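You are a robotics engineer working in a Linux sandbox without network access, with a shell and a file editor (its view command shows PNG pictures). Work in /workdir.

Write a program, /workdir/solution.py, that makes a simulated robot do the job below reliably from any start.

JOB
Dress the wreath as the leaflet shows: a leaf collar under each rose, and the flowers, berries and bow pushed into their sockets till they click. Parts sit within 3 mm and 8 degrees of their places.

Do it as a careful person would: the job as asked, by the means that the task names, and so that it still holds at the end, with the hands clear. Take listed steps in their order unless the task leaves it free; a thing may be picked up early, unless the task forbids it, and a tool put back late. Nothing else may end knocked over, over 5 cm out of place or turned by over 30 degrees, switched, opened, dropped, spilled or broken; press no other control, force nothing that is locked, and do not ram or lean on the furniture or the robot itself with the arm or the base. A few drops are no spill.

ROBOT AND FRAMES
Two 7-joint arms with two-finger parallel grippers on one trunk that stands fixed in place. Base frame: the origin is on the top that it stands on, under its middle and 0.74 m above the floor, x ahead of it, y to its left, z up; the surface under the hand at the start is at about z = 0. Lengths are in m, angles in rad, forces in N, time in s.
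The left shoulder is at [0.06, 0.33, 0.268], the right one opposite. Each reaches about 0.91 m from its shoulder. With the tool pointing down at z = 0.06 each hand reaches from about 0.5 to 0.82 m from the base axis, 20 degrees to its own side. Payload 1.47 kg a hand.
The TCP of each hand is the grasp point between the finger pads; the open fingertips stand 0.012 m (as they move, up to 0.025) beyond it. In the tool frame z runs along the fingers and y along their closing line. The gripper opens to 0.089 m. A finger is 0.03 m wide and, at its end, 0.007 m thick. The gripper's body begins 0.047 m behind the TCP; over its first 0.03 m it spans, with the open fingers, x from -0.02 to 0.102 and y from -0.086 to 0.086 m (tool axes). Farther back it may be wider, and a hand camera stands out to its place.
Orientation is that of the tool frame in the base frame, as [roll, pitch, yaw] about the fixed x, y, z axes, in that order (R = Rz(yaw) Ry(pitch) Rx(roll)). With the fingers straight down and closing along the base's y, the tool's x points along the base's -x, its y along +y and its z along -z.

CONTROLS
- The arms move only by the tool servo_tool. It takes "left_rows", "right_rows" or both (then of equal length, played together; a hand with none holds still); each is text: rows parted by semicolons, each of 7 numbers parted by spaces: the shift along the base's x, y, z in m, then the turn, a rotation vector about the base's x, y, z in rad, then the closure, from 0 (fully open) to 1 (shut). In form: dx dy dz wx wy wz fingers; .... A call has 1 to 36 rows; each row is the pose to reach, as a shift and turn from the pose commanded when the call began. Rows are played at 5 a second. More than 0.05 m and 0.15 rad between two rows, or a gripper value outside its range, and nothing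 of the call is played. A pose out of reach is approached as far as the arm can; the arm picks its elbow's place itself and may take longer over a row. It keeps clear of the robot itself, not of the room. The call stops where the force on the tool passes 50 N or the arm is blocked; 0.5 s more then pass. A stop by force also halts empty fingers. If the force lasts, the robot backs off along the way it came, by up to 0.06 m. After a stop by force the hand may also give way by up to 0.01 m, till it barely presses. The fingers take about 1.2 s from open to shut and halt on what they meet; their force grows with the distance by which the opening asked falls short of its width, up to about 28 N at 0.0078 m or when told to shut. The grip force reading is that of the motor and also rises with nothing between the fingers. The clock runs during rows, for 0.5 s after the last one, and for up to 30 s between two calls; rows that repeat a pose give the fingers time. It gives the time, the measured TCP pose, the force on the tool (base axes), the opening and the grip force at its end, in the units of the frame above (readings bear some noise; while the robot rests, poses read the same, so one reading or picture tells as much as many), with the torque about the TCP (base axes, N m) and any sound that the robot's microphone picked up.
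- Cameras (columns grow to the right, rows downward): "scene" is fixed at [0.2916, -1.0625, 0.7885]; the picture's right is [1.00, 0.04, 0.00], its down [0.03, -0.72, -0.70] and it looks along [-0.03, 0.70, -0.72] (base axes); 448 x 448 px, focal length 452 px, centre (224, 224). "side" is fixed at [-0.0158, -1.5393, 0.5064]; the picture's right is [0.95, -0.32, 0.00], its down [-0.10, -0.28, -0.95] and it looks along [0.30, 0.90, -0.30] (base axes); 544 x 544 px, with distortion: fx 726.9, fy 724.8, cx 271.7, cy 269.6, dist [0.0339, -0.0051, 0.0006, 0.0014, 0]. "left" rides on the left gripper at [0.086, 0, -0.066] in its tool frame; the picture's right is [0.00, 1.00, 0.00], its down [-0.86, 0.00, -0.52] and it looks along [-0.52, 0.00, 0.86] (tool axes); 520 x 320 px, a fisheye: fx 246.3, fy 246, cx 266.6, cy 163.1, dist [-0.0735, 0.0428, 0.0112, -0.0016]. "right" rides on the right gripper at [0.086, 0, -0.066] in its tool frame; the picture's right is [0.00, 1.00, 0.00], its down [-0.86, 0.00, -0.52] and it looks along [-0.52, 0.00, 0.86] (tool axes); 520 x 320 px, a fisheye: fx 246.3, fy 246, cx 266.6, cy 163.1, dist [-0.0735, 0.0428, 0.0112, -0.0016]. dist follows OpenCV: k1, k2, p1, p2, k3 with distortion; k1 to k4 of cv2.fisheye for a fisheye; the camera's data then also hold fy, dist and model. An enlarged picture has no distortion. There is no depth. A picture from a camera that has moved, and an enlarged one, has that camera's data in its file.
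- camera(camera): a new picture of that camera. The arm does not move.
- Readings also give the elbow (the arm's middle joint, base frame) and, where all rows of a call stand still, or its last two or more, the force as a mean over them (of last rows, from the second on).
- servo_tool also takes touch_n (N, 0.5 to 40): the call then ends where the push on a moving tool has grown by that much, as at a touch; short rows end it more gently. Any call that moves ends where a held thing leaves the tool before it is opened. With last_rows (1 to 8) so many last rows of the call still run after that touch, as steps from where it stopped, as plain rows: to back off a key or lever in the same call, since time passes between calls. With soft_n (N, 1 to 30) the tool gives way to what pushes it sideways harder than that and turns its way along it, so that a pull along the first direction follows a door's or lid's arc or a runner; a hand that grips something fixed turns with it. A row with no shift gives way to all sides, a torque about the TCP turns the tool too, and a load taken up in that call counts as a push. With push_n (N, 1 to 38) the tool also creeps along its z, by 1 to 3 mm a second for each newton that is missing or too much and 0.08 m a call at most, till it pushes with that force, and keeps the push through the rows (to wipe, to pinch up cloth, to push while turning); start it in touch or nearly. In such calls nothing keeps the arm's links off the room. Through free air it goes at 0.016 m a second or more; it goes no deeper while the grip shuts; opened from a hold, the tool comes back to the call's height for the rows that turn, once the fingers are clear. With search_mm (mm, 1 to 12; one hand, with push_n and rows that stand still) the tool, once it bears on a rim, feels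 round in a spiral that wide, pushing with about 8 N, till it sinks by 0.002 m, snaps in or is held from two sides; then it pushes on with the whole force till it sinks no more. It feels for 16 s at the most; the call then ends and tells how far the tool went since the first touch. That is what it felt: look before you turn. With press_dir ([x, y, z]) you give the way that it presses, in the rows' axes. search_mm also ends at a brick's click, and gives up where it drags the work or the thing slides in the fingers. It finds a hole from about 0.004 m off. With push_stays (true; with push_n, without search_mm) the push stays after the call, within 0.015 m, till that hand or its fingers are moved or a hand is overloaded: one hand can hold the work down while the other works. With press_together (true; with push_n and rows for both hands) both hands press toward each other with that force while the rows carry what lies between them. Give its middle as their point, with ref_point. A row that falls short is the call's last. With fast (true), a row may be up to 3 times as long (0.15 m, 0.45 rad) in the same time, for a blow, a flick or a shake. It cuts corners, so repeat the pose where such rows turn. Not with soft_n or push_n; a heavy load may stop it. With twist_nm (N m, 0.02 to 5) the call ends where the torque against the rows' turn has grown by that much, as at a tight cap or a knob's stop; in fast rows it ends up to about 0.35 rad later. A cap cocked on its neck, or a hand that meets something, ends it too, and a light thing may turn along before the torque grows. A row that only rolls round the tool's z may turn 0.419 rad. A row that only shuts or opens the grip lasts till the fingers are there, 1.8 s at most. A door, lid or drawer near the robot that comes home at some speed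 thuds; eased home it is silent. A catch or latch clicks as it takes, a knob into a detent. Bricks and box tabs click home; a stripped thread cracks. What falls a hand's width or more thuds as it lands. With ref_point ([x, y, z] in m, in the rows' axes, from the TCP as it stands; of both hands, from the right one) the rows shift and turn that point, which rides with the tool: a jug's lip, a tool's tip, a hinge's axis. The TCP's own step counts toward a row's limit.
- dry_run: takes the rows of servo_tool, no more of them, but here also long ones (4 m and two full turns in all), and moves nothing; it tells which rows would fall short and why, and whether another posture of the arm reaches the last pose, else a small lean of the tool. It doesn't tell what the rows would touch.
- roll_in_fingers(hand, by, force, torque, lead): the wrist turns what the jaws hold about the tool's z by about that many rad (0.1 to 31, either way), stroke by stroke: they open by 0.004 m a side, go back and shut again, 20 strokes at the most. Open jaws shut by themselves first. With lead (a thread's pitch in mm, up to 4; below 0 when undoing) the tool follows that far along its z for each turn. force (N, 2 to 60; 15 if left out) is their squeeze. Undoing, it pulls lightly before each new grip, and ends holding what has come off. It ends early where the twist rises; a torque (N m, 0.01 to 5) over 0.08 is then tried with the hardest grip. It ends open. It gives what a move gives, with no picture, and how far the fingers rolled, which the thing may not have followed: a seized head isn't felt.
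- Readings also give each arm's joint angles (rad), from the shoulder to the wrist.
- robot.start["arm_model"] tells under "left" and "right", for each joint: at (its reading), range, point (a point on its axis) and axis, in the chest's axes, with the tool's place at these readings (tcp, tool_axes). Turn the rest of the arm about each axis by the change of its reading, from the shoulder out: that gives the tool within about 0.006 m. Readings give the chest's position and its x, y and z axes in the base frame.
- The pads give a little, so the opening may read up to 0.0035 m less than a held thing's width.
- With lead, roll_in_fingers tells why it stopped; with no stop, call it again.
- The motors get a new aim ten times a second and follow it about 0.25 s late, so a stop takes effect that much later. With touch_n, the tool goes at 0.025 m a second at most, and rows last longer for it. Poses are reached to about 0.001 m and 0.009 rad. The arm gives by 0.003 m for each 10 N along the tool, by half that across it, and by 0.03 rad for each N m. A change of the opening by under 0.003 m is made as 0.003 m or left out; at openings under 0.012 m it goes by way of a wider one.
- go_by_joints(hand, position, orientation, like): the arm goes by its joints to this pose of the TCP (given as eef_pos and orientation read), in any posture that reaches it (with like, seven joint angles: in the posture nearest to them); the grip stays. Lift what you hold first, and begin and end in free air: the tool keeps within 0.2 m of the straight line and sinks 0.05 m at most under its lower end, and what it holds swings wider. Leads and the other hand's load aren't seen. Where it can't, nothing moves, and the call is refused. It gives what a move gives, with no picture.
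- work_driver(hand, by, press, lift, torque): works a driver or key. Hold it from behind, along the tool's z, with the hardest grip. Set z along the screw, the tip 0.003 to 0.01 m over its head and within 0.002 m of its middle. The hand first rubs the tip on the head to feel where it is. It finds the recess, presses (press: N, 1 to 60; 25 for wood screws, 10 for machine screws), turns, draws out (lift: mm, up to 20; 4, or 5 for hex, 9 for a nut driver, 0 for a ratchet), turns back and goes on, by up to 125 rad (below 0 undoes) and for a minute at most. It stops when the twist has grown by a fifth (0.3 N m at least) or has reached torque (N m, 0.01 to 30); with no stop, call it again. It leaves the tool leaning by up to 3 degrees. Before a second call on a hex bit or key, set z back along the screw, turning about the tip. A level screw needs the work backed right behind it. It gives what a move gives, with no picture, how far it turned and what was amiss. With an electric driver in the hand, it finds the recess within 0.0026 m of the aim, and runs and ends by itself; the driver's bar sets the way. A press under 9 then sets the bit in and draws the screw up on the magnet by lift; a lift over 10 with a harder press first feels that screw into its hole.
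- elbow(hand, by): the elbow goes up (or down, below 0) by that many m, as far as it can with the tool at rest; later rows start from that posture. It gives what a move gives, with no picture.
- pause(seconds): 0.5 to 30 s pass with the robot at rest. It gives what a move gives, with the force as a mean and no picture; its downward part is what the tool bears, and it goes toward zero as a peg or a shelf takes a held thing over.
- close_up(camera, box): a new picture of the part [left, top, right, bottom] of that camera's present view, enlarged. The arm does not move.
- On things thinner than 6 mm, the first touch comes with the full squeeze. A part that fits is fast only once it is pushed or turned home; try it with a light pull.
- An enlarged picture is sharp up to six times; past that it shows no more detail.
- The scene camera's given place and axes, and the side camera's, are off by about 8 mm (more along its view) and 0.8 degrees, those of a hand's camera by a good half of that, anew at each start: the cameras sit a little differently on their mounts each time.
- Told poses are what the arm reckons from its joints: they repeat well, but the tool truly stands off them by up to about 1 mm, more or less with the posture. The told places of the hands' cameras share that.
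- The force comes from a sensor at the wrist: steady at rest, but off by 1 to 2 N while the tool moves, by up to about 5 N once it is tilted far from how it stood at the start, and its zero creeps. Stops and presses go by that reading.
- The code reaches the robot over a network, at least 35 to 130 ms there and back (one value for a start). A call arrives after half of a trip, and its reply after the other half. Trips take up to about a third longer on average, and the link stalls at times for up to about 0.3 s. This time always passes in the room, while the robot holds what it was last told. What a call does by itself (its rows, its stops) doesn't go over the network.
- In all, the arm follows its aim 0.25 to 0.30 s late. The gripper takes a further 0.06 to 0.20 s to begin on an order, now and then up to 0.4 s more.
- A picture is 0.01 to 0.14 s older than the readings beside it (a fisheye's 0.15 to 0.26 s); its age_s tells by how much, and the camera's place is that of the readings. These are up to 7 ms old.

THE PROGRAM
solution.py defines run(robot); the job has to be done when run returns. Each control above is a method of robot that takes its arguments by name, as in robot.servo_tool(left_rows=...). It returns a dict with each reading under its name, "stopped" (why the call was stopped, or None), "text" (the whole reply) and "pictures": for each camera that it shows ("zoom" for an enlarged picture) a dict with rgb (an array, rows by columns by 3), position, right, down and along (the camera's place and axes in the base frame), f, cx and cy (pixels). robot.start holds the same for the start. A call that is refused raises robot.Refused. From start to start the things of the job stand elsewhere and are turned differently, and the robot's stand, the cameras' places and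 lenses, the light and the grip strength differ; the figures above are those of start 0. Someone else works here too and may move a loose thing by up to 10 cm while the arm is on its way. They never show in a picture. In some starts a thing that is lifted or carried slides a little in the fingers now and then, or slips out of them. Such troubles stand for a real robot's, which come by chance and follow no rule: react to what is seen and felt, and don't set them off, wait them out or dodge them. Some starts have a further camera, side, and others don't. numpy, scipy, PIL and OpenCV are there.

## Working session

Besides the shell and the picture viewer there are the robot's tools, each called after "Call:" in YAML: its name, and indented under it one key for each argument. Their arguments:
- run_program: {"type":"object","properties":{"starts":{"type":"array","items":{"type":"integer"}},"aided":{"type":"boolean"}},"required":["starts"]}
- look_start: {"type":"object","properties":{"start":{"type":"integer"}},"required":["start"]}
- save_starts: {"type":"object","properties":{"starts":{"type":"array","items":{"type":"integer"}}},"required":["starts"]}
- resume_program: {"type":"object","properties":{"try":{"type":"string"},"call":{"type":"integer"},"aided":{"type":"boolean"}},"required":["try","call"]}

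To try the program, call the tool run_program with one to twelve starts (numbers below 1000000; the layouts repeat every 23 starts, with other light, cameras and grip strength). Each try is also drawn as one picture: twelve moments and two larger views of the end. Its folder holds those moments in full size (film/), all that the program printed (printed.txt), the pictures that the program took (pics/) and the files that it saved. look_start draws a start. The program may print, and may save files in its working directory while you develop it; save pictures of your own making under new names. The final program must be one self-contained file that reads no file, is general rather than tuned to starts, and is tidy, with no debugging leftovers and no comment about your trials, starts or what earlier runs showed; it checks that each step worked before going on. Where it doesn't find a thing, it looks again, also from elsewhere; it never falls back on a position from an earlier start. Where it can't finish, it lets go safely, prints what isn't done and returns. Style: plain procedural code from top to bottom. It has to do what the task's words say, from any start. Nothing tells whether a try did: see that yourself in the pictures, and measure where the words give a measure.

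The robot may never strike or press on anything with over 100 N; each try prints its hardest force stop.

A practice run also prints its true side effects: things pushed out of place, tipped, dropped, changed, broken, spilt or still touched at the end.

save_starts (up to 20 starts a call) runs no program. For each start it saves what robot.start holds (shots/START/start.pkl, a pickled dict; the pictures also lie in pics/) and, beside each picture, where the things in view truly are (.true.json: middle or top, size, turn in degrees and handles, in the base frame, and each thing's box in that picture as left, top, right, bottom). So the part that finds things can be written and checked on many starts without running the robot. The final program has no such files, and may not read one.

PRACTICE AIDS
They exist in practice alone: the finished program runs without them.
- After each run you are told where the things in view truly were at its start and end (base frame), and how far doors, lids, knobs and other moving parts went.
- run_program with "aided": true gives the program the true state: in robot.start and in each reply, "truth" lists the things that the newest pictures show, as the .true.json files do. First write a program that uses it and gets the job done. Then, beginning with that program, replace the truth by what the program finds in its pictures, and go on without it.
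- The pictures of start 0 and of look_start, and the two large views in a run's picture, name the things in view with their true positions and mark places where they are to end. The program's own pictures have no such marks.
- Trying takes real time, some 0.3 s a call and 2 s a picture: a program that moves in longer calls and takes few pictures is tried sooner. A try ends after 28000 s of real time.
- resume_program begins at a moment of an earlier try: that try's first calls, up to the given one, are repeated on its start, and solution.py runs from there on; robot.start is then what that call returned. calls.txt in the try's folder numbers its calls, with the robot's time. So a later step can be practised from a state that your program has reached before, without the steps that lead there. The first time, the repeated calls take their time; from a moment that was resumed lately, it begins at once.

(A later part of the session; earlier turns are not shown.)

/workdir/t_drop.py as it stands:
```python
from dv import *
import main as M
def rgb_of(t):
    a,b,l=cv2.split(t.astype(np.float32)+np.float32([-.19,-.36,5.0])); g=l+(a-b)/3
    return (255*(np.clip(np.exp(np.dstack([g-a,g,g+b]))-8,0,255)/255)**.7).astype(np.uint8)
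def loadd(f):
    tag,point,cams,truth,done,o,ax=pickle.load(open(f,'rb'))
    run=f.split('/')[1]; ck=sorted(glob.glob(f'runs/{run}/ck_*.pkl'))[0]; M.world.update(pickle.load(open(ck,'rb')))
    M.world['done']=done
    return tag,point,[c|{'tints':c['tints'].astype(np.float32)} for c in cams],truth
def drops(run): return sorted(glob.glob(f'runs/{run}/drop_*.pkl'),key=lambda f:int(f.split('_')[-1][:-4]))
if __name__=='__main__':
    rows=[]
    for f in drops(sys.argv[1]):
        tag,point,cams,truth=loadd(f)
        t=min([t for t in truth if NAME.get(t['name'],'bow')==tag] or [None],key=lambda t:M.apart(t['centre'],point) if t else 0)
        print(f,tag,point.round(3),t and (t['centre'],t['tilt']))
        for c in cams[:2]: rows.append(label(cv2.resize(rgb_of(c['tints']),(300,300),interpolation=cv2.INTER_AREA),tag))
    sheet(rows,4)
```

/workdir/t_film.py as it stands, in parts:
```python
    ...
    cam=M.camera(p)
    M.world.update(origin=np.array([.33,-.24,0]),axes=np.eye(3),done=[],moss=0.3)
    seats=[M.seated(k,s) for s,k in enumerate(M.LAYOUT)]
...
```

Call:
run_program:
  starts: [86,87,88,89,90,91,92,93,94,95,96,97]

```text
start 86: the program ran to its end; ended at 1573 s after 968 calls; force stops 0; side effects: none; picture: runs/057_start86/film.png
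truly, at the start (base frame, m): leaf collar middle [0.241, 0.023, 0.016], turned -166.0 degrees; leaf collar middle [0.255, 0.143, 0.016], turned 33.0 degrees; leaf collar middle [0.38, 0.04, 0.016], turned -56.0 degrees; leaf collar middle [0.444, 0.198, 0.016], turned 118.0 degrees; leaf collar middle [0.534, 0.01, 0.016], turned -161.0 degrees; leaf collar middle [0.554, 0.184, 0.016], turned -15.0 degrees; yellow mum middle [0.24, -0.07, 0.031], turned -90.0 degrees; purple rose middle [0.254, -0.518, 0.032], turned 4.0 degrees; berry pick middle [0.349, -0.523, 0.031], turned 17.0 degrees; pink rose middle [0.561, -0.539, 0.023], turned -84.0 degrees; yellow mum middle [0.52, -0.07, 0.031], turned -90.0 degrees; cream rose middle [0.553, -0.65, 0.032], turned -32.0 degrees; berry pick middle [0.319, -0.708, 0.022], turned 105.0 degrees; cream rose middle [0.423, -0.454, 0.025], turned 165.0 degrees; yellow mum middle [0.24, -0.41, 0.031], turned -90.0 degrees; pink rose middle [0.344, -0.44, 0.032], turned -87.0 degrees
truly, at the end (base frame, m): leaf collar middle [0.416, -0.366, 0.036], turned -165.0 degrees; leaf collar middle [0.31, -0.131, 0.036], turned 78.0 degrees; leaf collar middle [0.31, -0.352, 0.036], turned -53.0 degrees; leaf collar middle [0.417, -0.116, 0.036], turned 136.0 degrees; leaf collar middle [0.498, -0.295, 0.036], turned -154.0 degrees; leaf collar middle [0.497, -0.187, 0.036], turned -13.0 degrees; yellow mum middle [0.271, -0.313, 0.051], turned -126.0 degrees; purple rose middle [0.311, -0.352, 0.054], turned -146.0 degrees; berry pick middle [0.362, -0.37, 0.053], turned -62.0 degrees; pink rose middle [0.416, -0.117, 0.054], turned 119.0 degrees; yellow mum middle [0.465, -0.339, 0.051], turned -122.0 degrees; cream rose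 middle [0.498, -0.294, 0.054], turned -117.0 degrees; berry pick middle [0.361, -0.112, 0.053], turned 54.0 degrees; cream rose middle [0.497, -0.187, 0.054], turned -74.0 degrees; yellow mum middle [0.464, -0.143, 0.051], turned -121.0 degrees; pink rose middle [0.417, -0.365, 0.054], turned 110.0 degrees
The wreath is dressed.

start 87: the program ran to its end; ended at 1588 s after 970 calls; force stops 0; side effects: none; picture: runs/057_start87/film.png
truly, at the start (base frame, m): leaf collar middle [0.22, 0.04, 0.016], turned -90.0 degrees; leaf collar middle [0.166, 0.162, 0.016], turned 156.0 degrees; leaf collar middle [0.324, 0.098, 0.016], turned 175.0 degrees; leaf collar middle [0.329, 0.216, 0.016], turned 19.0 degrees; leaf collar middle [0.49, 0.039, 0.016], turned 65.0 degrees; leaf collar middle [0.463, 0.183, 0.016], turned 19.0 degrees; yellow mum middle [0.333, 0.022, 0.029], turned 7.0 degrees; purple rose middle [0.504, -0.574, 0.032], turned 155.0 degrees; berry pick middle [0.313, -0.442, 0.031], turned 179.0 degrees; pink rose middle [0.509, -0.662, 0.023], turned -92.0 degrees; yellow mum middle [0.47, -0.07, 0.031], turned -90.0 degrees; cream rose middle [0.307, -0.609, 0.025], turned -159.0 degrees; berry pick middle [0.235, -0.455, 0.031], turned 70.0 degrees; cream rose middle [0.394, -0.602, 0.032], turned -18.0 degrees; yellow mum middle [0.231, -0.665, 0.029], turned -11.0 degrees; pink rose middle [0.391, -0.455, 0.032], turned 39.0 degrees
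truly, at the end (base frame, m): leaf collar middle [0.261, -0.352, 0.036], turned -121.0 degrees; leaf collar middle [0.448, -0.187, 0.036], turned 159.0 degrees; leaf collar middle [0.368, -0.366, 0.036], turned 177.0 degrees; leaf collar middle [0.366, -0.117, 0.036], turned 95.0 degrees; leaf collar middle [0.448, -0.294, 0.036], turned 77.0 degrees; leaf collar middle [0.26, -0.132, 0.036], turned 24.0 degrees; yellow mum middle [0.222, -0.314, 0.051], turned -111.0 degrees; purple rose middle [0.262, -0.352, 0.054], turned 141.0 degrees; berry pick middle [0.314, -0.371, 0.053], turned 122.0 degrees; pink rose middle [0.366, -0.117, 0.054], turned -156.0 degrees; yellow mum middle [0.416, -0.339, 0.051], turned 148.0 degrees; cream rose middle [0.449, -0.294, 0.054], turned 35.0 degrees; berry pick middle [0.46, -0.241, 0.053], turned 130.0 degrees; cream rose middle [0.448, -0.187, 0.054], turned -112.0 degrees; yellow mum middle [0.221, -0.171, 0.051], turned -6.0 degrees; pink rose middle [0.368, -0.366, 0.054], turned -33.0 degrees
The wreath is dressed.

start 88: the program ran to its end; ended at 1555 s after 965 calls; force stops 0; side effects: none; picture: runs/057_start88/film.png
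truly, at the start (base frame, m): leaf collar middle [0.22, 0.04, 0.016], turned -90.0 degrees; leaf collar middle [0.162, 0.151, 0.016], turned 14.0 degrees; leaf collar middle [0.347, 0.098, 0.016], turned 33.0 degrees; leaf collar middle [0.319, 0.23, 0.014], turned 24.0 degrees; leaf collar middle [0.464, 0.017, 0.016], turned -102.0 degrees; leaf collar middle [0.489, 0.202, 0.016], turned 9.0 degrees; yellow mum middle [0.148, 0.017, 0.02], turned 86.0 degrees; purple rose middle [0.465, -0.49, 0.034], turned -90.0 degrees; berry pick middle [0.299, -0.712, 0.022], turned -31.0 degrees; pink rose middle [0.465, -0.575, 0.034], turned -90.0 degrees; yellow mum middle [0.47, -0.07, 0.031], turned -90.0 degrees; cream rose middle [0.494, -0.653, 0.032], turned 54.0 degrees; berry pick middle [0.231, -0.714, 0.022], turned 167.0 degrees; cream rose middle [0.407, -0.565, 0.025], turned 142.0 degrees; yellow mum middle [0.299, -0.535, 0.023], turned 19.0 degrees; pink rose middle [0.371, -0.449, 0.032], turned -45.0 degrees
truly, at the end (base frame, m): leaf collar middle [0.263, -0.349, 0.036], turned 179.0 degrees; leaf collar middle [0.448, -0.184, 0.036], turned 16.0 degrees; leaf collar middle [0.45, -0.292, 0.036], turned 37.0 degrees; leaf collar middle [0.26, -0.129, 0.036], turned 21.0 degrees; leaf collar middle [0.37, -0.363, 0.036], turned -112.0 degrees; leaf collar middle [0.367, -0.113, 0.036], turned 4.0 degrees; yellow mum middle [0.417, -0.336, 0.051], turned -103.0 degrees; purple rose middle [0.263, -0.35, 0.054], turned -132.0 degrees; berry pick middle [0.461, -0.237, 0.053], turned 147.0 degrees; pink rose middle [0.367, -0.114, 0.054], turned -107.0 degrees; yellow mum middle [0.223, -0.312, 0.051], turned 124.0 degrees; cream rose middle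 [0.45, -0.291, 0.054], turned -20.0 degrees; berry pick middle [0.312, -0.11, 0.053], turned 74.0 degrees; cream rose middle [0.449, -0.184, 0.054], turned 118.0 degrees; yellow mum middle [0.222, -0.168, 0.051], turned -167.0 degrees; pink rose middle [0.37, -0.363, 0.054], turned 141.0 degrees
The wreath is dressed.

start 89: the program ran to its end; ended at 1743 s after 1112 calls; force stops 0; side effects: none; picture: runs/057_start89/film.png
truly, at the start (base frame, m): leaf collar middle [0.185, 0.026, 0.016], turned 30.0 degrees; leaf collar middle [0.22, 0.152, 0.016], turned -73.0 degrees; leaf collar middle [0.347, -0.005, 0.016], turned -95.0 degrees; leaf collar middle [0.33, 0.152, 0.016], turned -39.0 degrees; leaf collar middle [0.458, 0.035, 0.016], turned 134.0 degrees; leaf collar middle [0.466, 0.18, 0.016], turned -35.0 degrees; yellow mum middle [0.19, -0.07, 0.031], turned -90.0 degrees; purple rose middle [0.498, -0.487, 0.032], turned -170.0 degrees; berry pick middle [0.299, -0.454, 0.031], turned 177.0 degrees; pink rose middle [0.489, -0.593, 0.032], turned -3.0 degrees; yellow mum middle [0.47, -0.07, 0.031], turned -90.0 degrees; cream rose middle [0.501, -0.673, 0.032], turned -105.0 degrees; berry pick middle [0.392, -0.588, 0.031], turned -19.0 degrees; cream rose middle [0.23, -0.652, 0.032], turned 100.0 degrees; yellow mum middle [0.212, -0.453, 0.029], turned 21.0 degrees; pink rose middle [0.38, -0.485, 0.034], turned -90.0 degrees
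truly, at the end (base frame, m): leaf collar middle [0.369, -0.363, 0.036], turned 27.0 degrees; leaf collar middle [0.449, -0.291, 0.036], turned -82.0 degrees; leaf collar middle [0.262, -0.349, 0.036], turned 7.0 degrees; leaf collar middle [0.26, -0.129, 0.036], turned -30.0 degrees; leaf collar middle [0.448, -0.184, 0.036], turned 148.0 degrees; leaf collar middle [0.366, -0.114, 0.036], turned -32.0 degrees; yellow mum middle [0.416, -0.336, 0.051], turned 132.0 degrees; purple rose middle [0.262, -0.349, 0.054], turned -142.0 degrees; berry pick middle [0.314, -0.367, 0.053], turned -73.0 degrees; pink rose middle [0.367, -0.114, 0.054], turned -168.0 degrees; yellow mum middle [0.222, -0.311, 0.051], turned 133.0 degrees; cream rose middle [0.448, -0.184, 0.054], turned 95.0 degrees; berry pick middle [0.312, -0.11, 0.053], turned -141.0 degrees; cream rose middle [0.449, -0.291, 0.054], turned 21.0 degrees; yellow mum middle [0.221, -0.168, 0.051], turned 147.0 degrees; pink rose middle [0.369, -0.363, 0.054], turned 99.0 degrees
The cream slipped out of the right hand.
The bow slipped out of the right hand.
The wreath is dressed.

start 90: the program ran to its end; ended at 1566 s after 978 calls; force stops 0; side effects: none; picture: runs/057_start90/film.png
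truly, at the start (base frame, m): leaf collar middle [0.153, 0.046, 0.016], turned 87.0 degrees; leaf collar middle [0.197, 0.141, 0.016], turned -84.0 degrees; leaf collar middle [0.287, 0.022, 0.016], turned 57.0 degrees; leaf collar middle [0.314, 0.159, 0.016], turned 28.0 degrees; leaf collar middle [0.44, 0.04, 0.016], turned -22.0 degrees; leaf collar middle [0.456, 0.183, 0.016], turned 35.0 degrees; yellow mum middle [0.157, -0.039, 0.029], turned 4.0 degrees; purple rose middle [0.465, -0.49, 0.034], turned -90.0 degrees; berry pick middle [0.361, -0.582, 0.031], turned 164.0 degrees; pink rose middle [0.452, -0.589, 0.032], turned -84.0 degrees; yellow mum middle [0.47, -0.07, 0.031], turned -90.0 degrees; cream rose middle [0.447, -0.672, 0.032], turned -149.0 degrees; berry pick middle [0.519, -0.607, 0.022], turned -111.0 degrees; cream rose middle [0.212, -0.693, 0.032], turned -166.0 degrees; yellow mum middle [0.237, -0.48, 0.029], turned 9.0 degrees; pink rose middle [0.38, -0.485, 0.034], turned -90.0 degrees
truly, at the end (base frame, m): leaf collar middle [0.449, -0.292, 0.036], turned 18.0 degrees; leaf collar middle [0.448, -0.184, 0.036], turned -86.0 degrees; leaf collar middle [0.26, -0.348, 0.036], turned -47.0 degrees; leaf collar middle [0.26, -0.128, 0.036], turned -78.0 degrees; leaf collar middle [0.367, -0.362, 0.036], turned -14.0 degrees; leaf collar middle [0.367, -0.113, 0.036], turned 33.0 degrees; yellow mum middle [0.415, -0.336, 0.051], turned -125.0 degrees; purple rose middle [0.261, -0.348, 0.054], turned -105.0 degrees; berry pick middle [0.312, -0.367, 0.053], turned -53.0 degrees; pink rose middle [0.368, -0.114, 0.054], turned -151.0 degrees; yellow mum middle [0.221, -0.31, 0.051], turned 143.0 degrees; cream rose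 middle [0.448, -0.292, 0.054], turned 60.0 degrees; berry pick middle [0.46, -0.238, 0.053], turned 130.0 degrees; cream rose middle [0.448, -0.185, 0.054], turned 136.0 degrees; yellow mum middle [0.222, -0.166, 0.051], turned 41.0 degrees; pink rose middle [0.367, -0.363, 0.054], turned -151.0 degrees
The mum slipped out of the right hand.
The wreath is dressed.

start 91: the program ran to its end; ended at 1721 s after 1066 calls; force stops 0; side effects: none; picture: runs/057_start91/film.png
truly, at the start (base frame, m): leaf collar middle [0.159, 0.024, 0.016], turned 43.0 degrees; leaf collar middle [0.22, 0.152, 0.016], turned -73.0 degrees; leaf collar middle [0.297, 0.035, 0.016], turned 115.0 degrees; leaf collar middle [0.331, 0.204, 0.016], turned 56.0 degrees; leaf collar middle [0.503, 0.076, 0.016], turned -84.0 degrees; leaf collar middle [0.486, 0.232, 0.014], turned 46.0 degrees; yellow mum middle [0.19, -0.07, 0.031], turned -90.0 degrees; purple rose middle [0.465, -0.49, 0.034], turned -90.0 degrees; berry pick middle [0.306, -0.666, 0.031], turned 90.0 degrees; pink rose middle [0.485, -0.584, 0.032], turned 145.0 degrees; yellow mum middle [0.47, -0.07, 0.031], turned -90.0 degrees; cream rose middle [0.523, -0.709, 0.023], turned 78.0 degrees; berry pick middle [0.228, -0.643, 0.031], turned -25.0 degrees; cream rose middle [0.331, -0.577, 0.032], turned -47.0 degrees; yellow mum middle [0.163, -0.457, 0.029], turned 141.0 degrees; pink rose middle [0.396, -0.522, 0.032], turned 21.0 degrees
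truly, at the end (base frame, m): leaf collar middle [0.369, -0.364, 0.036], turned 42.0 degrees; leaf collar middle [0.45, -0.186, 0.036], turned -77.0 degrees; leaf collar middle [0.262, -0.35, 0.036], turned 76.0 degrees; leaf collar middle [0.263, -0.13, 0.036], turned -40.0 degrees; leaf collar middle [0.45, -0.293, 0.036], turned -86.0 degrees; leaf collar middle [0.37, -0.116, 0.036], turned 20.0 degrees; yellow mum middle [0.223, -0.312, 0.051], turned 143.0 degrees; purple rose middle [0.263, -0.35, 0.054], turned 168.0 degrees; berry pick middle [0.462, -0.24, 0.053], turned -90.0 degrees; pink rose middle [0.369, -0.364, 0.054], turned 90.0 degrees; yellow mum middle [0.417, -0.338, 0.051], turned -177.0 degrees; cream rose middle [0.45, -0.186, 0.054], turned -67.0 degrees; berry pick middle [0.314, -0.369, 0.053], turned 78.0 degrees; cream rose middle [0.45, -0.294, 0.054], turned 169.0 degrees; yellow mum middle [0.223, -0.168, 0.051], turned -19.0 degrees; pink rose middle [0.369, -0.116, 0.054], turned -51.0 degrees
The wreath is dressed.

start 92: the program ran to its end; ended at 1529 s after 975 calls; force stops 0; side effects: none; picture: runs/057_start92/film.png
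truly, at the start (base frame, m): leaf collar middle [0.22, 0.04, 0.016], turned -90.0 degrees; leaf collar middle [0.144, 0.173, 0.014], turned -56.0 degrees; leaf collar middle [0.389, 0.013, 0.016], turned 155.0 degrees; leaf collar middle [0.398, 0.168, 0.016], turned 100.0 degrees; leaf collar middle [0.507, 0.034, 0.016], turned -110.0 degrees; leaf collar middle [0.499, 0.148, 0.016], turned -7.0 degrees; yellow mum middle [0.19, -0.07, 0.031], turned -90.0 degrees; purple rose middle [0.553, -0.488, 0.023], turned 54.0 degrees; berry pick middle [0.407, -0.44, 0.031], turned -81.0 degrees; pink rose middle [0.403, -0.65, 0.032], turned 120.0 degrees; yellow mum middle [0.47, -0.07, 0.031], turned -90.0 degrees; cream rose middle [0.482, -0.717, 0.023], turned 105.0 degrees; berry pick middle [0.309, -0.575, 0.031], turned -82.0 degrees; cream rose middle [0.38, -0.57, 0.034], turned -90.0 degrees; yellow mum middle [0.206, -0.454, 0.029], turned -78.0 degrees; pink rose middle [0.396, -0.504, 0.032], turned -104.0 degrees
truly, at the end (base frame, m): leaf collar middle [0.369, -0.364, 0.036], turned -81.0 degrees; leaf collar middle [0.449, -0.185, 0.036], turned -8.0 degrees; leaf collar middle [0.262, -0.35, 0.036], turned 103.0 degrees; leaf collar middle [0.26, -0.13, 0.036], turned 104.0 degrees; leaf collar middle [0.449, -0.292, 0.036], turned 175.0 degrees; leaf collar middle [0.367, -0.115, 0.036], turned 8.0 degrees; yellow mum middle [0.223, -0.312, 0.051], turned 44.0 degrees; purple rose middle [0.261, -0.13, 0.054], turned -21.0 degrees; berry pick middle [0.315, -0.369, 0.053], turned -78.0 degrees; pink rose middle [0.368, -0.115, 0.054], turned 25.0 degrees; yellow mum middle [0.417, -0.337, 0.051], turned 133.0 degrees; cream rose middle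 [0.449, -0.185, 0.054], turned 80.0 degrees; berry pick middle [0.461, -0.239, 0.053], turned -122.0 degrees; cream rose middle [0.45, -0.293, 0.054], turned -143.0 degrees; yellow mum middle [0.222, -0.169, 0.051], turned 30.0 degrees; pink rose middle [0.369, -0.364, 0.054], turned 151.0 degrees
The wreath is dressed.

start 93: the program ran to its end; ended at 1564 s after 982 calls; force stops 0; side effects: none; picture: runs/057_start93/film.png
truly, at the start (base frame, m): leaf collar middle [0.27, 0.09, 0.016], turned -90.0 degrees; leaf collar middle [0.343, 0.285, 0.013], turned -99.0 degrees; leaf collar middle [0.38, 0.09, 0.016], turned -56.0 degrees; leaf collar middle [0.45, 0.273, 0.016], turned -179.0 degrees; leaf collar middle [0.538, 0.096, 0.016], turned 2.0 degrees; leaf collar middle [0.572, 0.225, 0.013], turned -123.0 degrees; yellow mum middle [0.347, 0.2, 0.029], turned -63.0 degrees; purple rose middle [0.515, -0.44, 0.034], turned -90.0 degrees; berry pick middle [0.349, -0.48, 0.031], turned -30.0 degrees; pink rose middle [0.548, -0.53, 0.032], turned -149.0 degrees; yellow mum middle [0.52, -0.02, 0.031], turned -90.0 degrees; cream rose middle [0.566, -0.64, 0.023], turned -179.0 degrees; berry pick middle [0.238, -0.595, 0.031], turned -121.0 degrees; cream rose middle [0.43, -0.52, 0.034], turned -90.0 degrees; yellow mum middle [0.359, -0.406, 0.029], turned -47.0 degrees; pink rose middle [0.43, -0.435, 0.034], turned -90.0 degrees
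truly, at the end (base frame, m): leaf collar middle [0.418, -0.315, 0.036], turned -92.0 degrees; leaf collar middle [0.312, -0.08, 0.036], turned -96.0 degrees; leaf collar middle [0.312, -0.3, 0.036], turned -52.0 degrees; leaf collar middle [0.417, -0.065, 0.036], turned -129.0 degrees; leaf collar middle [0.499, -0.242, 0.036], turned 6.0 degrees; leaf collar middle [0.499, -0.135, 0.036], turned -128.0 degrees; yellow mum middle [0.467, -0.287, 0.051], turned 179.0 degrees; purple rose middle [0.312, -0.3, 0.054], turned -150.0 degrees; berry pick middle [0.364, -0.318, 0.053], turned -108.0 degrees; pink rose middle [0.418, -0.065, 0.054], turned 175.0 degrees; yellow mum middle [0.273, -0.262, 0.051], turned -115.0 degrees; cream rose middle [0.499, -0.135, 0.054], turned 47.0 degrees; berry pick middle [0.363, -0.061, 0.053], turned -92.0 degrees; cream rose middle [0.499, -0.242, 0.054], turned -175.0 degrees; yellow mum middle [0.272, -0.118, 0.051], turned -104.0 degrees; pink rose middle [0.419, -0.314, 0.054], turned -162.0 degrees
The wreath is dressed.

start 94: the program ran to its end; ended at 2228 s after 1392 calls; force stops 0; side effects: none; picture: runs/057_start94/film.png
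truly, at the start (base frame, m): leaf collar middle [0.203, 0.026, 0.016], turned -5.0 degrees; leaf collar middle [0.188, 0.156, 0.016], turned 22.0 degrees; leaf collar middle [0.317, 0.012, 0.016], turned -138.0 degrees; leaf collar middle [0.313, 0.162, 0.016], turned 53.0 degrees; leaf collar middle [0.45, 0.019, 0.016], turned -150.0 degrees; leaf collar middle [0.471, 0.209, 0.016], turned 22.0 degrees; yellow mum middle [0.19, -0.07, 0.031], turned -90.0 degrees; purple rose middle [0.522, -0.503, 0.023], turned -149.0 degrees; berry pick middle [0.341, -0.547, 0.031], turned 75.0 degrees; pink rose middle [0.465, -0.575, 0.034], turned -90.0 degrees; yellow mum middle [0.47, -0.07, 0.031], turned -90.0 degrees; cream rose middle [0.491, -0.686, 0.032], turned -90.0 degrees; berry pick middle [0.308, -0.503, 0.031], turned -87.0 degrees; cream rose middle [0.336, -0.587, 0.032], turned -117.0 degrees; yellow mum middle [0.191, -0.443, 0.029], turned 82.0 degrees; pink rose middle [0.321, -0.663, 0.025], turned -62.0 degrees
truly, at the end (base frame, m): leaf collar middle [0.367, -0.113, 0.036], turned -3.0 degrees; leaf collar middle [0.449, -0.292, 0.036], turned 11.0 degrees; leaf collar middle [0.262, -0.349, 0.036], turned -120.0 degrees; leaf collar middle [0.261, -0.128, 0.036], turned 87.0 degrees; leaf collar middle [0.368, -0.363, 0.036], turned -141.0 degrees; leaf collar middle [0.448, -0.185, 0.036], turned -5.0 degrees; yellow mum middle [0.417, -0.336, 0.051], turned 116.0 degrees; purple rose middle [0.262, -0.349, 0.054], turned 1.0 degrees; berry pick middle [0.312, -0.11, 0.053], turned -79.0 degrees; pink rose middle [0.369, -0.363, 0.054], turned -111.0 degrees; yellow mum middle [0.222, -0.311, 0.051], turned 175.0 degrees; cream rose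 middle [0.449, -0.184, 0.054], turned 50.0 degrees; berry pick middle [0.314, -0.367, 0.053], turned 155.0 degrees; cream rose middle [0.449, -0.292, 0.054], turned -27.0 degrees; yellow mum middle [0.415, -0.14, 0.051], turned -77.0 degrees; pink rose middle [0.367, -0.114, 0.054], turned -57.0 degrees
The collar slipped out of the left hand.
The cream slipped out of the right hand.
The berry slipped out of the right hand.
The mum slipped out of the right hand.
The wreath is dressed.

start 95: the program ran to its end; ended at 1685 s after 1034 calls; force stops 0; side effects: none; picture: runs/057_start95/film.png
truly, at the start (base frame, m): leaf collar middle [0.189, 0.018, 0.016], turned -113.0 degrees; leaf collar middle [0.138, 0.191, 0.013], turned 118.0 degrees; leaf collar middle [0.365, 0.04, 0.016], turned 72.0 degrees; leaf collar middle [0.33, 0.152, 0.016], turned -39.0 degrees; leaf collar middle [0.509, 0.048, 0.015], turned -102.0 degrees; leaf collar middle [0.509, 0.198, 0.015], turned 88.0 degrees; yellow mum middle [0.19, -0.07, 0.031], turned -90.0 degrees; purple rose middle [0.383, -0.446, 0.032], turned -78.0 degrees; berry pick middle [0.237, -0.558, 0.029], turned -113.0 degrees; pink rose middle [0.509, -0.566, 0.023], turned -125.0 degrees; yellow mum middle [0.47, -0.07, 0.031], turned -90.0 degrees; cream rose middle [0.472, -0.687, 0.032], turned -84.0 degrees; berry pick middle [0.329, -0.483, 0.03], turned 105.0 degrees; cream rose middle [0.392, -0.532, 0.025], turned 54.0 degrees; yellow mum middle [0.223, -0.447, 0.029], turned 152.0 degrees; pink rose middle [0.213, -0.662, 0.032], turned 175.0 degrees
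truly, at the end (base frame, m): leaf collar middle [0.369, -0.364, 0.036], turned -95.0 degrees; leaf collar middle [0.45, -0.184, 0.036], turned -29.0 degrees; leaf collar middle [0.264, -0.35, 0.036], turned -37.0 degrees; leaf collar middle [0.261, -0.13, 0.036], turned -40.0 degrees; leaf collar middle [0.45, -0.292, 0.036], turned -57.0 degrees; leaf collar middle [0.367, -0.114, 0.036], turned 55.0 degrees; yellow mum middle [0.223, -0.312, 0.051], turned 81.0 degrees; purple rose middle [0.263, -0.35, 0.054], turned -132.0 degrees; berry pick middle [0.461, -0.238, 0.053], turned -125.0 degrees; pink rose middle [0.37, -0.363, 0.054], turned -169.0 degrees; yellow mum middle [0.417, -0.336, 0.051], turned -149.0 degrees; cream rose middle [0.449, -0.185, 0.054], turned -177.0 degrees; berry pick middle [0.315, -0.368, 0.053], turned 50.0 degrees; cream rose middle [0.45, -0.292, 0.054], turned -65.0 degrees; yellow mum middle [0.416, -0.141, 0.051], turned 121.0 degrees; pink rose middle [0.368, -0.114, 0.054], turned 160.0 degrees
The wreath is dressed.

start 96: the program ran to its end; ended at 1583 s after 1020 calls; force stops 0; side effects: none; picture: runs/057_start96/film.png
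truly, at the start (base frame, m): leaf collar middle [0.168, 0.005, 0.016], turned 96.0 degrees; leaf collar middle [0.14, 0.143, 0.013], turned 158.0 degrees; leaf collar middle [0.294, -0.009, 0.016], turned -38.0 degrees; leaf collar middle [0.33, 0.152, 0.016], turned -39.0 degrees; leaf collar middle [0.468, 0.02, 0.016], turned -116.0 degrees; leaf collar middle [0.5, 0.139, 0.016], turned 58.0 degrees; yellow mum middle [0.19, -0.07, 0.031], turned -90.0 degrees; purple rose middle [0.458, -0.464, 0.025], turned -172.0 degrees; berry pick middle [0.228, -0.467, 0.031], turned 179.0 degrees; pink rose middle [0.487, -0.592, 0.032], turned -171.0 degrees; yellow mum middle [0.47, -0.07, 0.031], turned -90.0 degrees; cream rose middle [0.508, -0.683, 0.023], turned -84.0 degrees; berry pick middle [0.43, -0.682, 0.031], turned 117.0 degrees; cream rose middle [0.391, -0.586, 0.032], turned 29.0 degrees; yellow mum middle [0.292, -0.62, 0.029], turned -170.0 degrees; pink rose middle [0.38, -0.462, 0.032], turned 119.0 degrees
truly, at the end (base frame, m): leaf collar middle [0.449, -0.291, 0.036], turned 106.0 degrees; leaf collar middle [0.449, -0.184, 0.036], turned 150.0 degrees; leaf collar middle [0.262, -0.349, 0.036], turned 10.0 degrees; leaf collar middle [0.261, -0.129, 0.036], turned -38.0 degrees; leaf collar middle [0.369, -0.364, 0.036], turned -128.0 degrees; leaf collar middle [0.368, -0.114, 0.036], turned 70.0 degrees; yellow mum middle [0.223, -0.311, 0.051], turned 144.0 degrees; purple rose middle [0.262, -0.349, 0.054], turned -14.0 degrees; berry pick middle [0.314, -0.367, 0.053], turned 140.0 degrees; pink rose middle [0.369, -0.363, 0.054], turned 165.0 degrees; yellow mum middle [0.417, -0.336, 0.051], turned -171.0 degrees; cream rose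 middle [0.449, -0.184, 0.054], turned -132.0 degrees; berry pick middle [0.461, -0.238, 0.053], turned 45.0 degrees; cream rose middle [0.449, -0.292, 0.054], turned 15.0 degrees; yellow mum middle [0.222, -0.167, 0.051], turned 155.0 degrees; pink rose middle [0.368, -0.114, 0.054], turned -57.0 degrees
The wreath is dressed.

start 97: the program ran to its end; ended at 1706 s after 1038 calls; force stops 0; side effects: none; picture: runs/057_start97/film.png
truly, at the start (base frame, m): leaf collar middle [0.141, 0.014, 0.013], turned -6.0 degrees; leaf collar middle [0.135, 0.163, 0.012], turned -21.0 degrees; leaf collar middle [0.33, 0.04, 0.016], turned -56.0 degrees; leaf collar middle [0.337, 0.199, 0.016], turned -149.0 degrees; leaf collar middle [0.486, 0.062, 0.016], turned 89.0 degrees; leaf collar middle [0.466, 0.235, 0.013], turned 122.0 degrees; yellow mum middle [0.244, 0.018, 0.029], turned 97.0 degrees; purple rose middle [0.524, -0.489, 0.023], turned 97.0 degrees; berry pick middle [0.362, -0.635, 0.031], turned 77.0 degrees; pink rose middle [0.5, -0.574, 0.032], turned 7.0 degrees; yellow mum middle [0.47, -0.07, 0.031], turned -90.0 degrees; cream rose middle [0.452, -0.706, 0.023], turned -80.0 degrees; berry pick middle [0.15, -0.555, 0.022], turned 144.0 degrees; cream rose middle [0.145, -0.444, 0.023], turned 76.0 degrees; yellow mum middle [0.24, -0.712, 0.02], turned 1.0 degrees; pink rose middle [0.38, -0.485, 0.034], turned -90.0 degrees
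truly, at the end (base frame, m): leaf collar middle [0.369, -0.363, 0.036], turned -4.0 degrees; leaf collar middle [0.448, -0.185, 0.036], turned -33.0 degrees; leaf collar middle [0.262, -0.349, 0.036], turned 40.0 degrees; leaf collar middle [0.261, -0.128, 0.036], turned -102.0 degrees; leaf collar middle [0.449, -0.292, 0.036], turned 87.0 degrees; leaf collar middle [0.367, -0.113, 0.036], turned 121.0 degrees; yellow mum middle [0.417, -0.336, 0.051], turned 129.0 degrees; purple rose middle [0.262, -0.349, 0.054], turned -127.0 degrees; berry pick middle [0.461, -0.238, 0.053], turned -123.0 degrees; pink rose middle [0.368, -0.114, 0.054], turned -141.0 degrees; yellow mum middle [0.223, -0.311, 0.051], turned -85.0 degrees; cream rose middle [0.449, -0.184, 0.054], turned -81.0 degrees; berry pick middle [0.314, -0.368, 0.053], turned -127.0 degrees; cream rose middle [0.449, -0.292, 0.054], turned -129.0 degrees; yellow mum middle [0.222, -0.167, 0.051], turned 10.0 degrees; pink rose middle [0.369, -0.363, 0.054], turned -173.0 degrees
The cream slipped out of the right hand.
The mum slipped out of the right hand.
The wreath is dressed.
```

```bash
cd /workdir && sed -i 's/M.world.update(origin=np.array(\[.33,-.24,0\]),/M.world.update(origin=np.array({1:[.38,-.19,0],17:[.38,-.24,0]}.get(int(run.split("start")[1])%23,[.33,-.24,0])),/' t_film.py && python t_film.py $(for s in $(seq 86 97); do echo 057_start$s; done); grep -c slipped runs/05[67]_start*/printed.txt | awk -F: '{n+=$2; if($2>0)t++} END{print n" slips in "t" tries"}'; md5sum solution.py runs/057_start97/solution.py
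```

```text
057_start86 bow score 1.49 yaw 0 shift 1 3 off mm 2.6 0.5 0.9 0.5 1.1 1.4 3.5 1.6 1.1 0.8 0.5 0.6 1.6
057_start87 bow score 1.66 yaw 3 shift 1 2 off mm 1.7 0.4 0.8 0.5 1.1 1.0 2.1 1.3 1.4 0.8 1.8 0.6 1.3
057_start88 bow score 1.64 yaw -1 shift 1 2 off mm 2.7 0.0 1.1 0.5 0.6 2.2 3.0 1.8 1.8 0.4 2.2 0.2 1.3
057_start89 bow score 1.59 yaw -1 shift 1 2 off mm 2.3 0.5 1.0 0.7 1.2 1.1 1.8 1.1 1.3 0.5 1.7 0.5 1.4
057_start90 bow score 1.77 yaw 1 shift 2 3 off mm 0.6 0.7 0.6 0.5 1.0 1.5 1.9 1.5 1.1 0.7 2.5 0.6 1.1
057_start91 bow score -1.27 yaw 2 shift -2 3 off mm None None 0.2 2.1 None None None 2.1 0.5 None None None None
057_start92 bow score 1.79 yaw -2 shift 1 2 off mm 1.5 0.5 0.6 0.6 2.3 1.0 2.2 2.1 1.9 0.0 0.7 0.5 0.6
057_start93 bow score 1.22 yaw -3 shift 1 2 off mm 1.5 0.0 2.3 0.2 0.5 1.3 2.1 1.0 1.8 0.1 1.4 0.6 2.1
057_start94 bow score 1.43 yaw -2 shift 1 2 off mm 1.1 0.4 1.8 0.5 0.5 0.6 3.3 2.0 1.5 0.6 1.0 0.3 0.9
057_start95 bow score 1.25 yaw -1 shift 2 2 off mm 1.1 0.5 1.9 1.1 0.5 2.8 2.5 None 2.4 1.0 1.6 0.7 1.5
057_start96 bow score 1.41 yaw 4 shift 1 3 off mm 1.1 1.3 1.5 1.5 1.1 3.4 4.2 1.3 2.2 2.2 0.6 0.5 1.2
057_start97 bow score 1.29 yaw -1 shift 2 2 off mm 1.1 0.6 1.2 0.5 0.5 1.9 3.3 1.0 1.6 1.2 2.0 0.9 2.2
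25 slips in 12 tries
e33b951978361076c0d64f071afa355d  solution.py
e33b951978361076c0d64f071afa355d  runs/057_start97/solution.py
```

View /workdir/v/m.png

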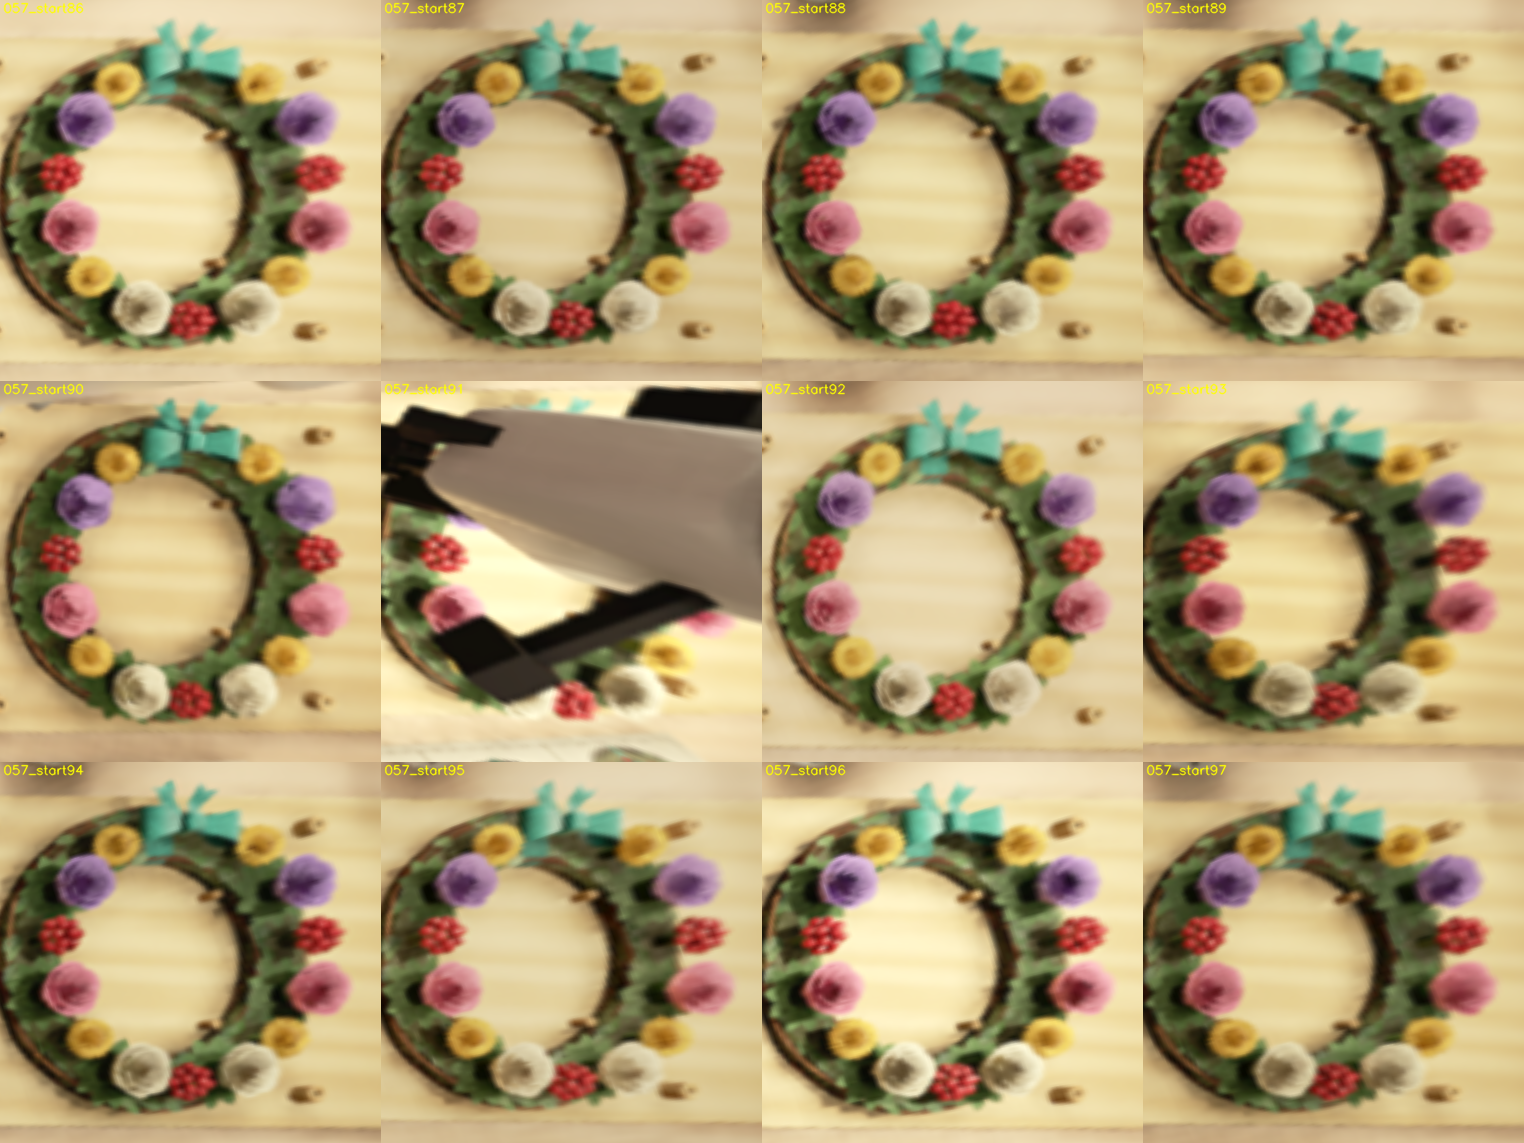

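View /workdir/runs/057_start91/film.png

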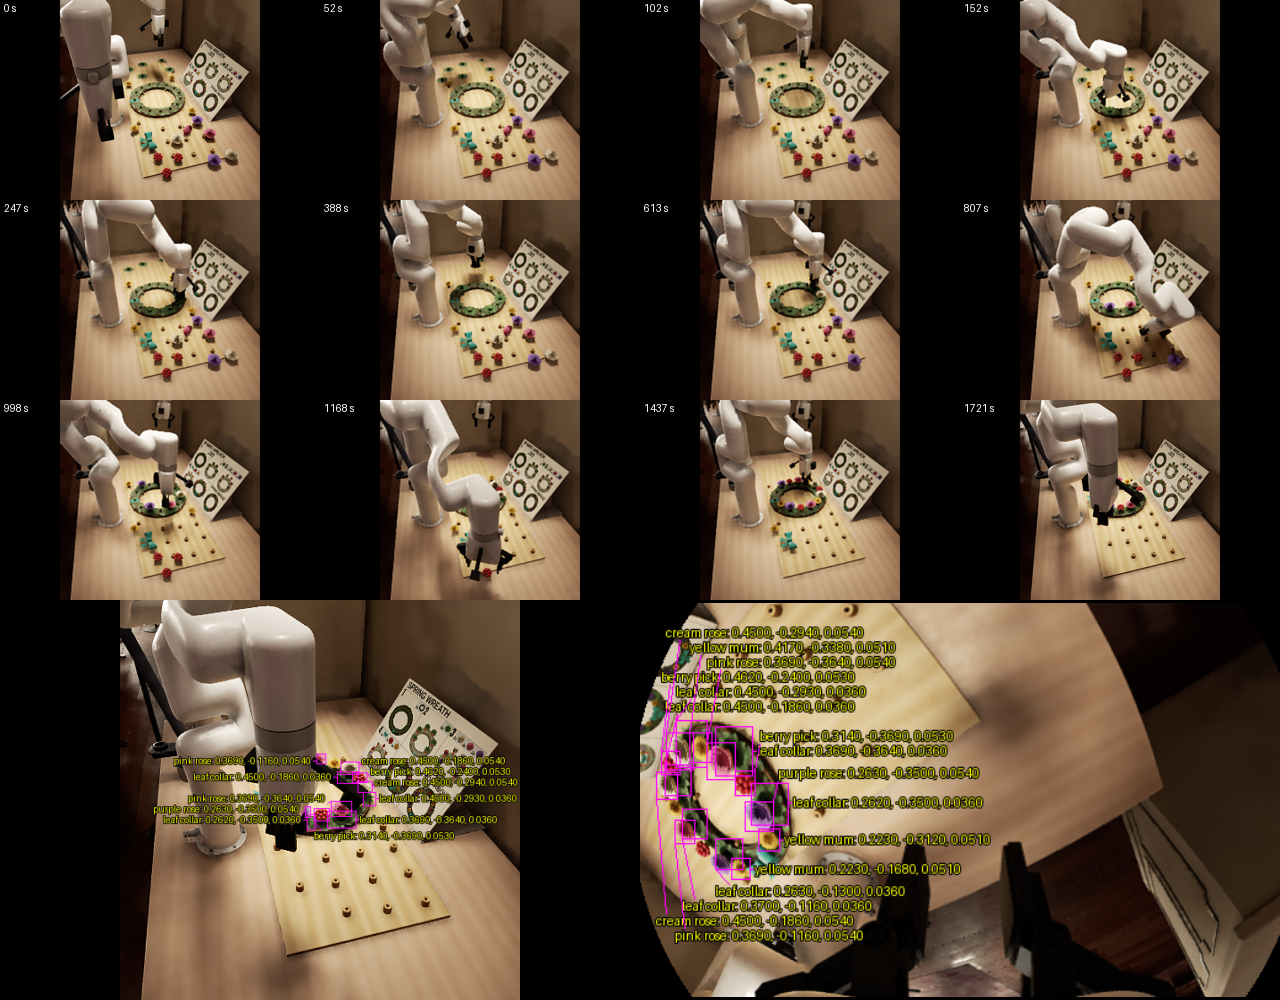

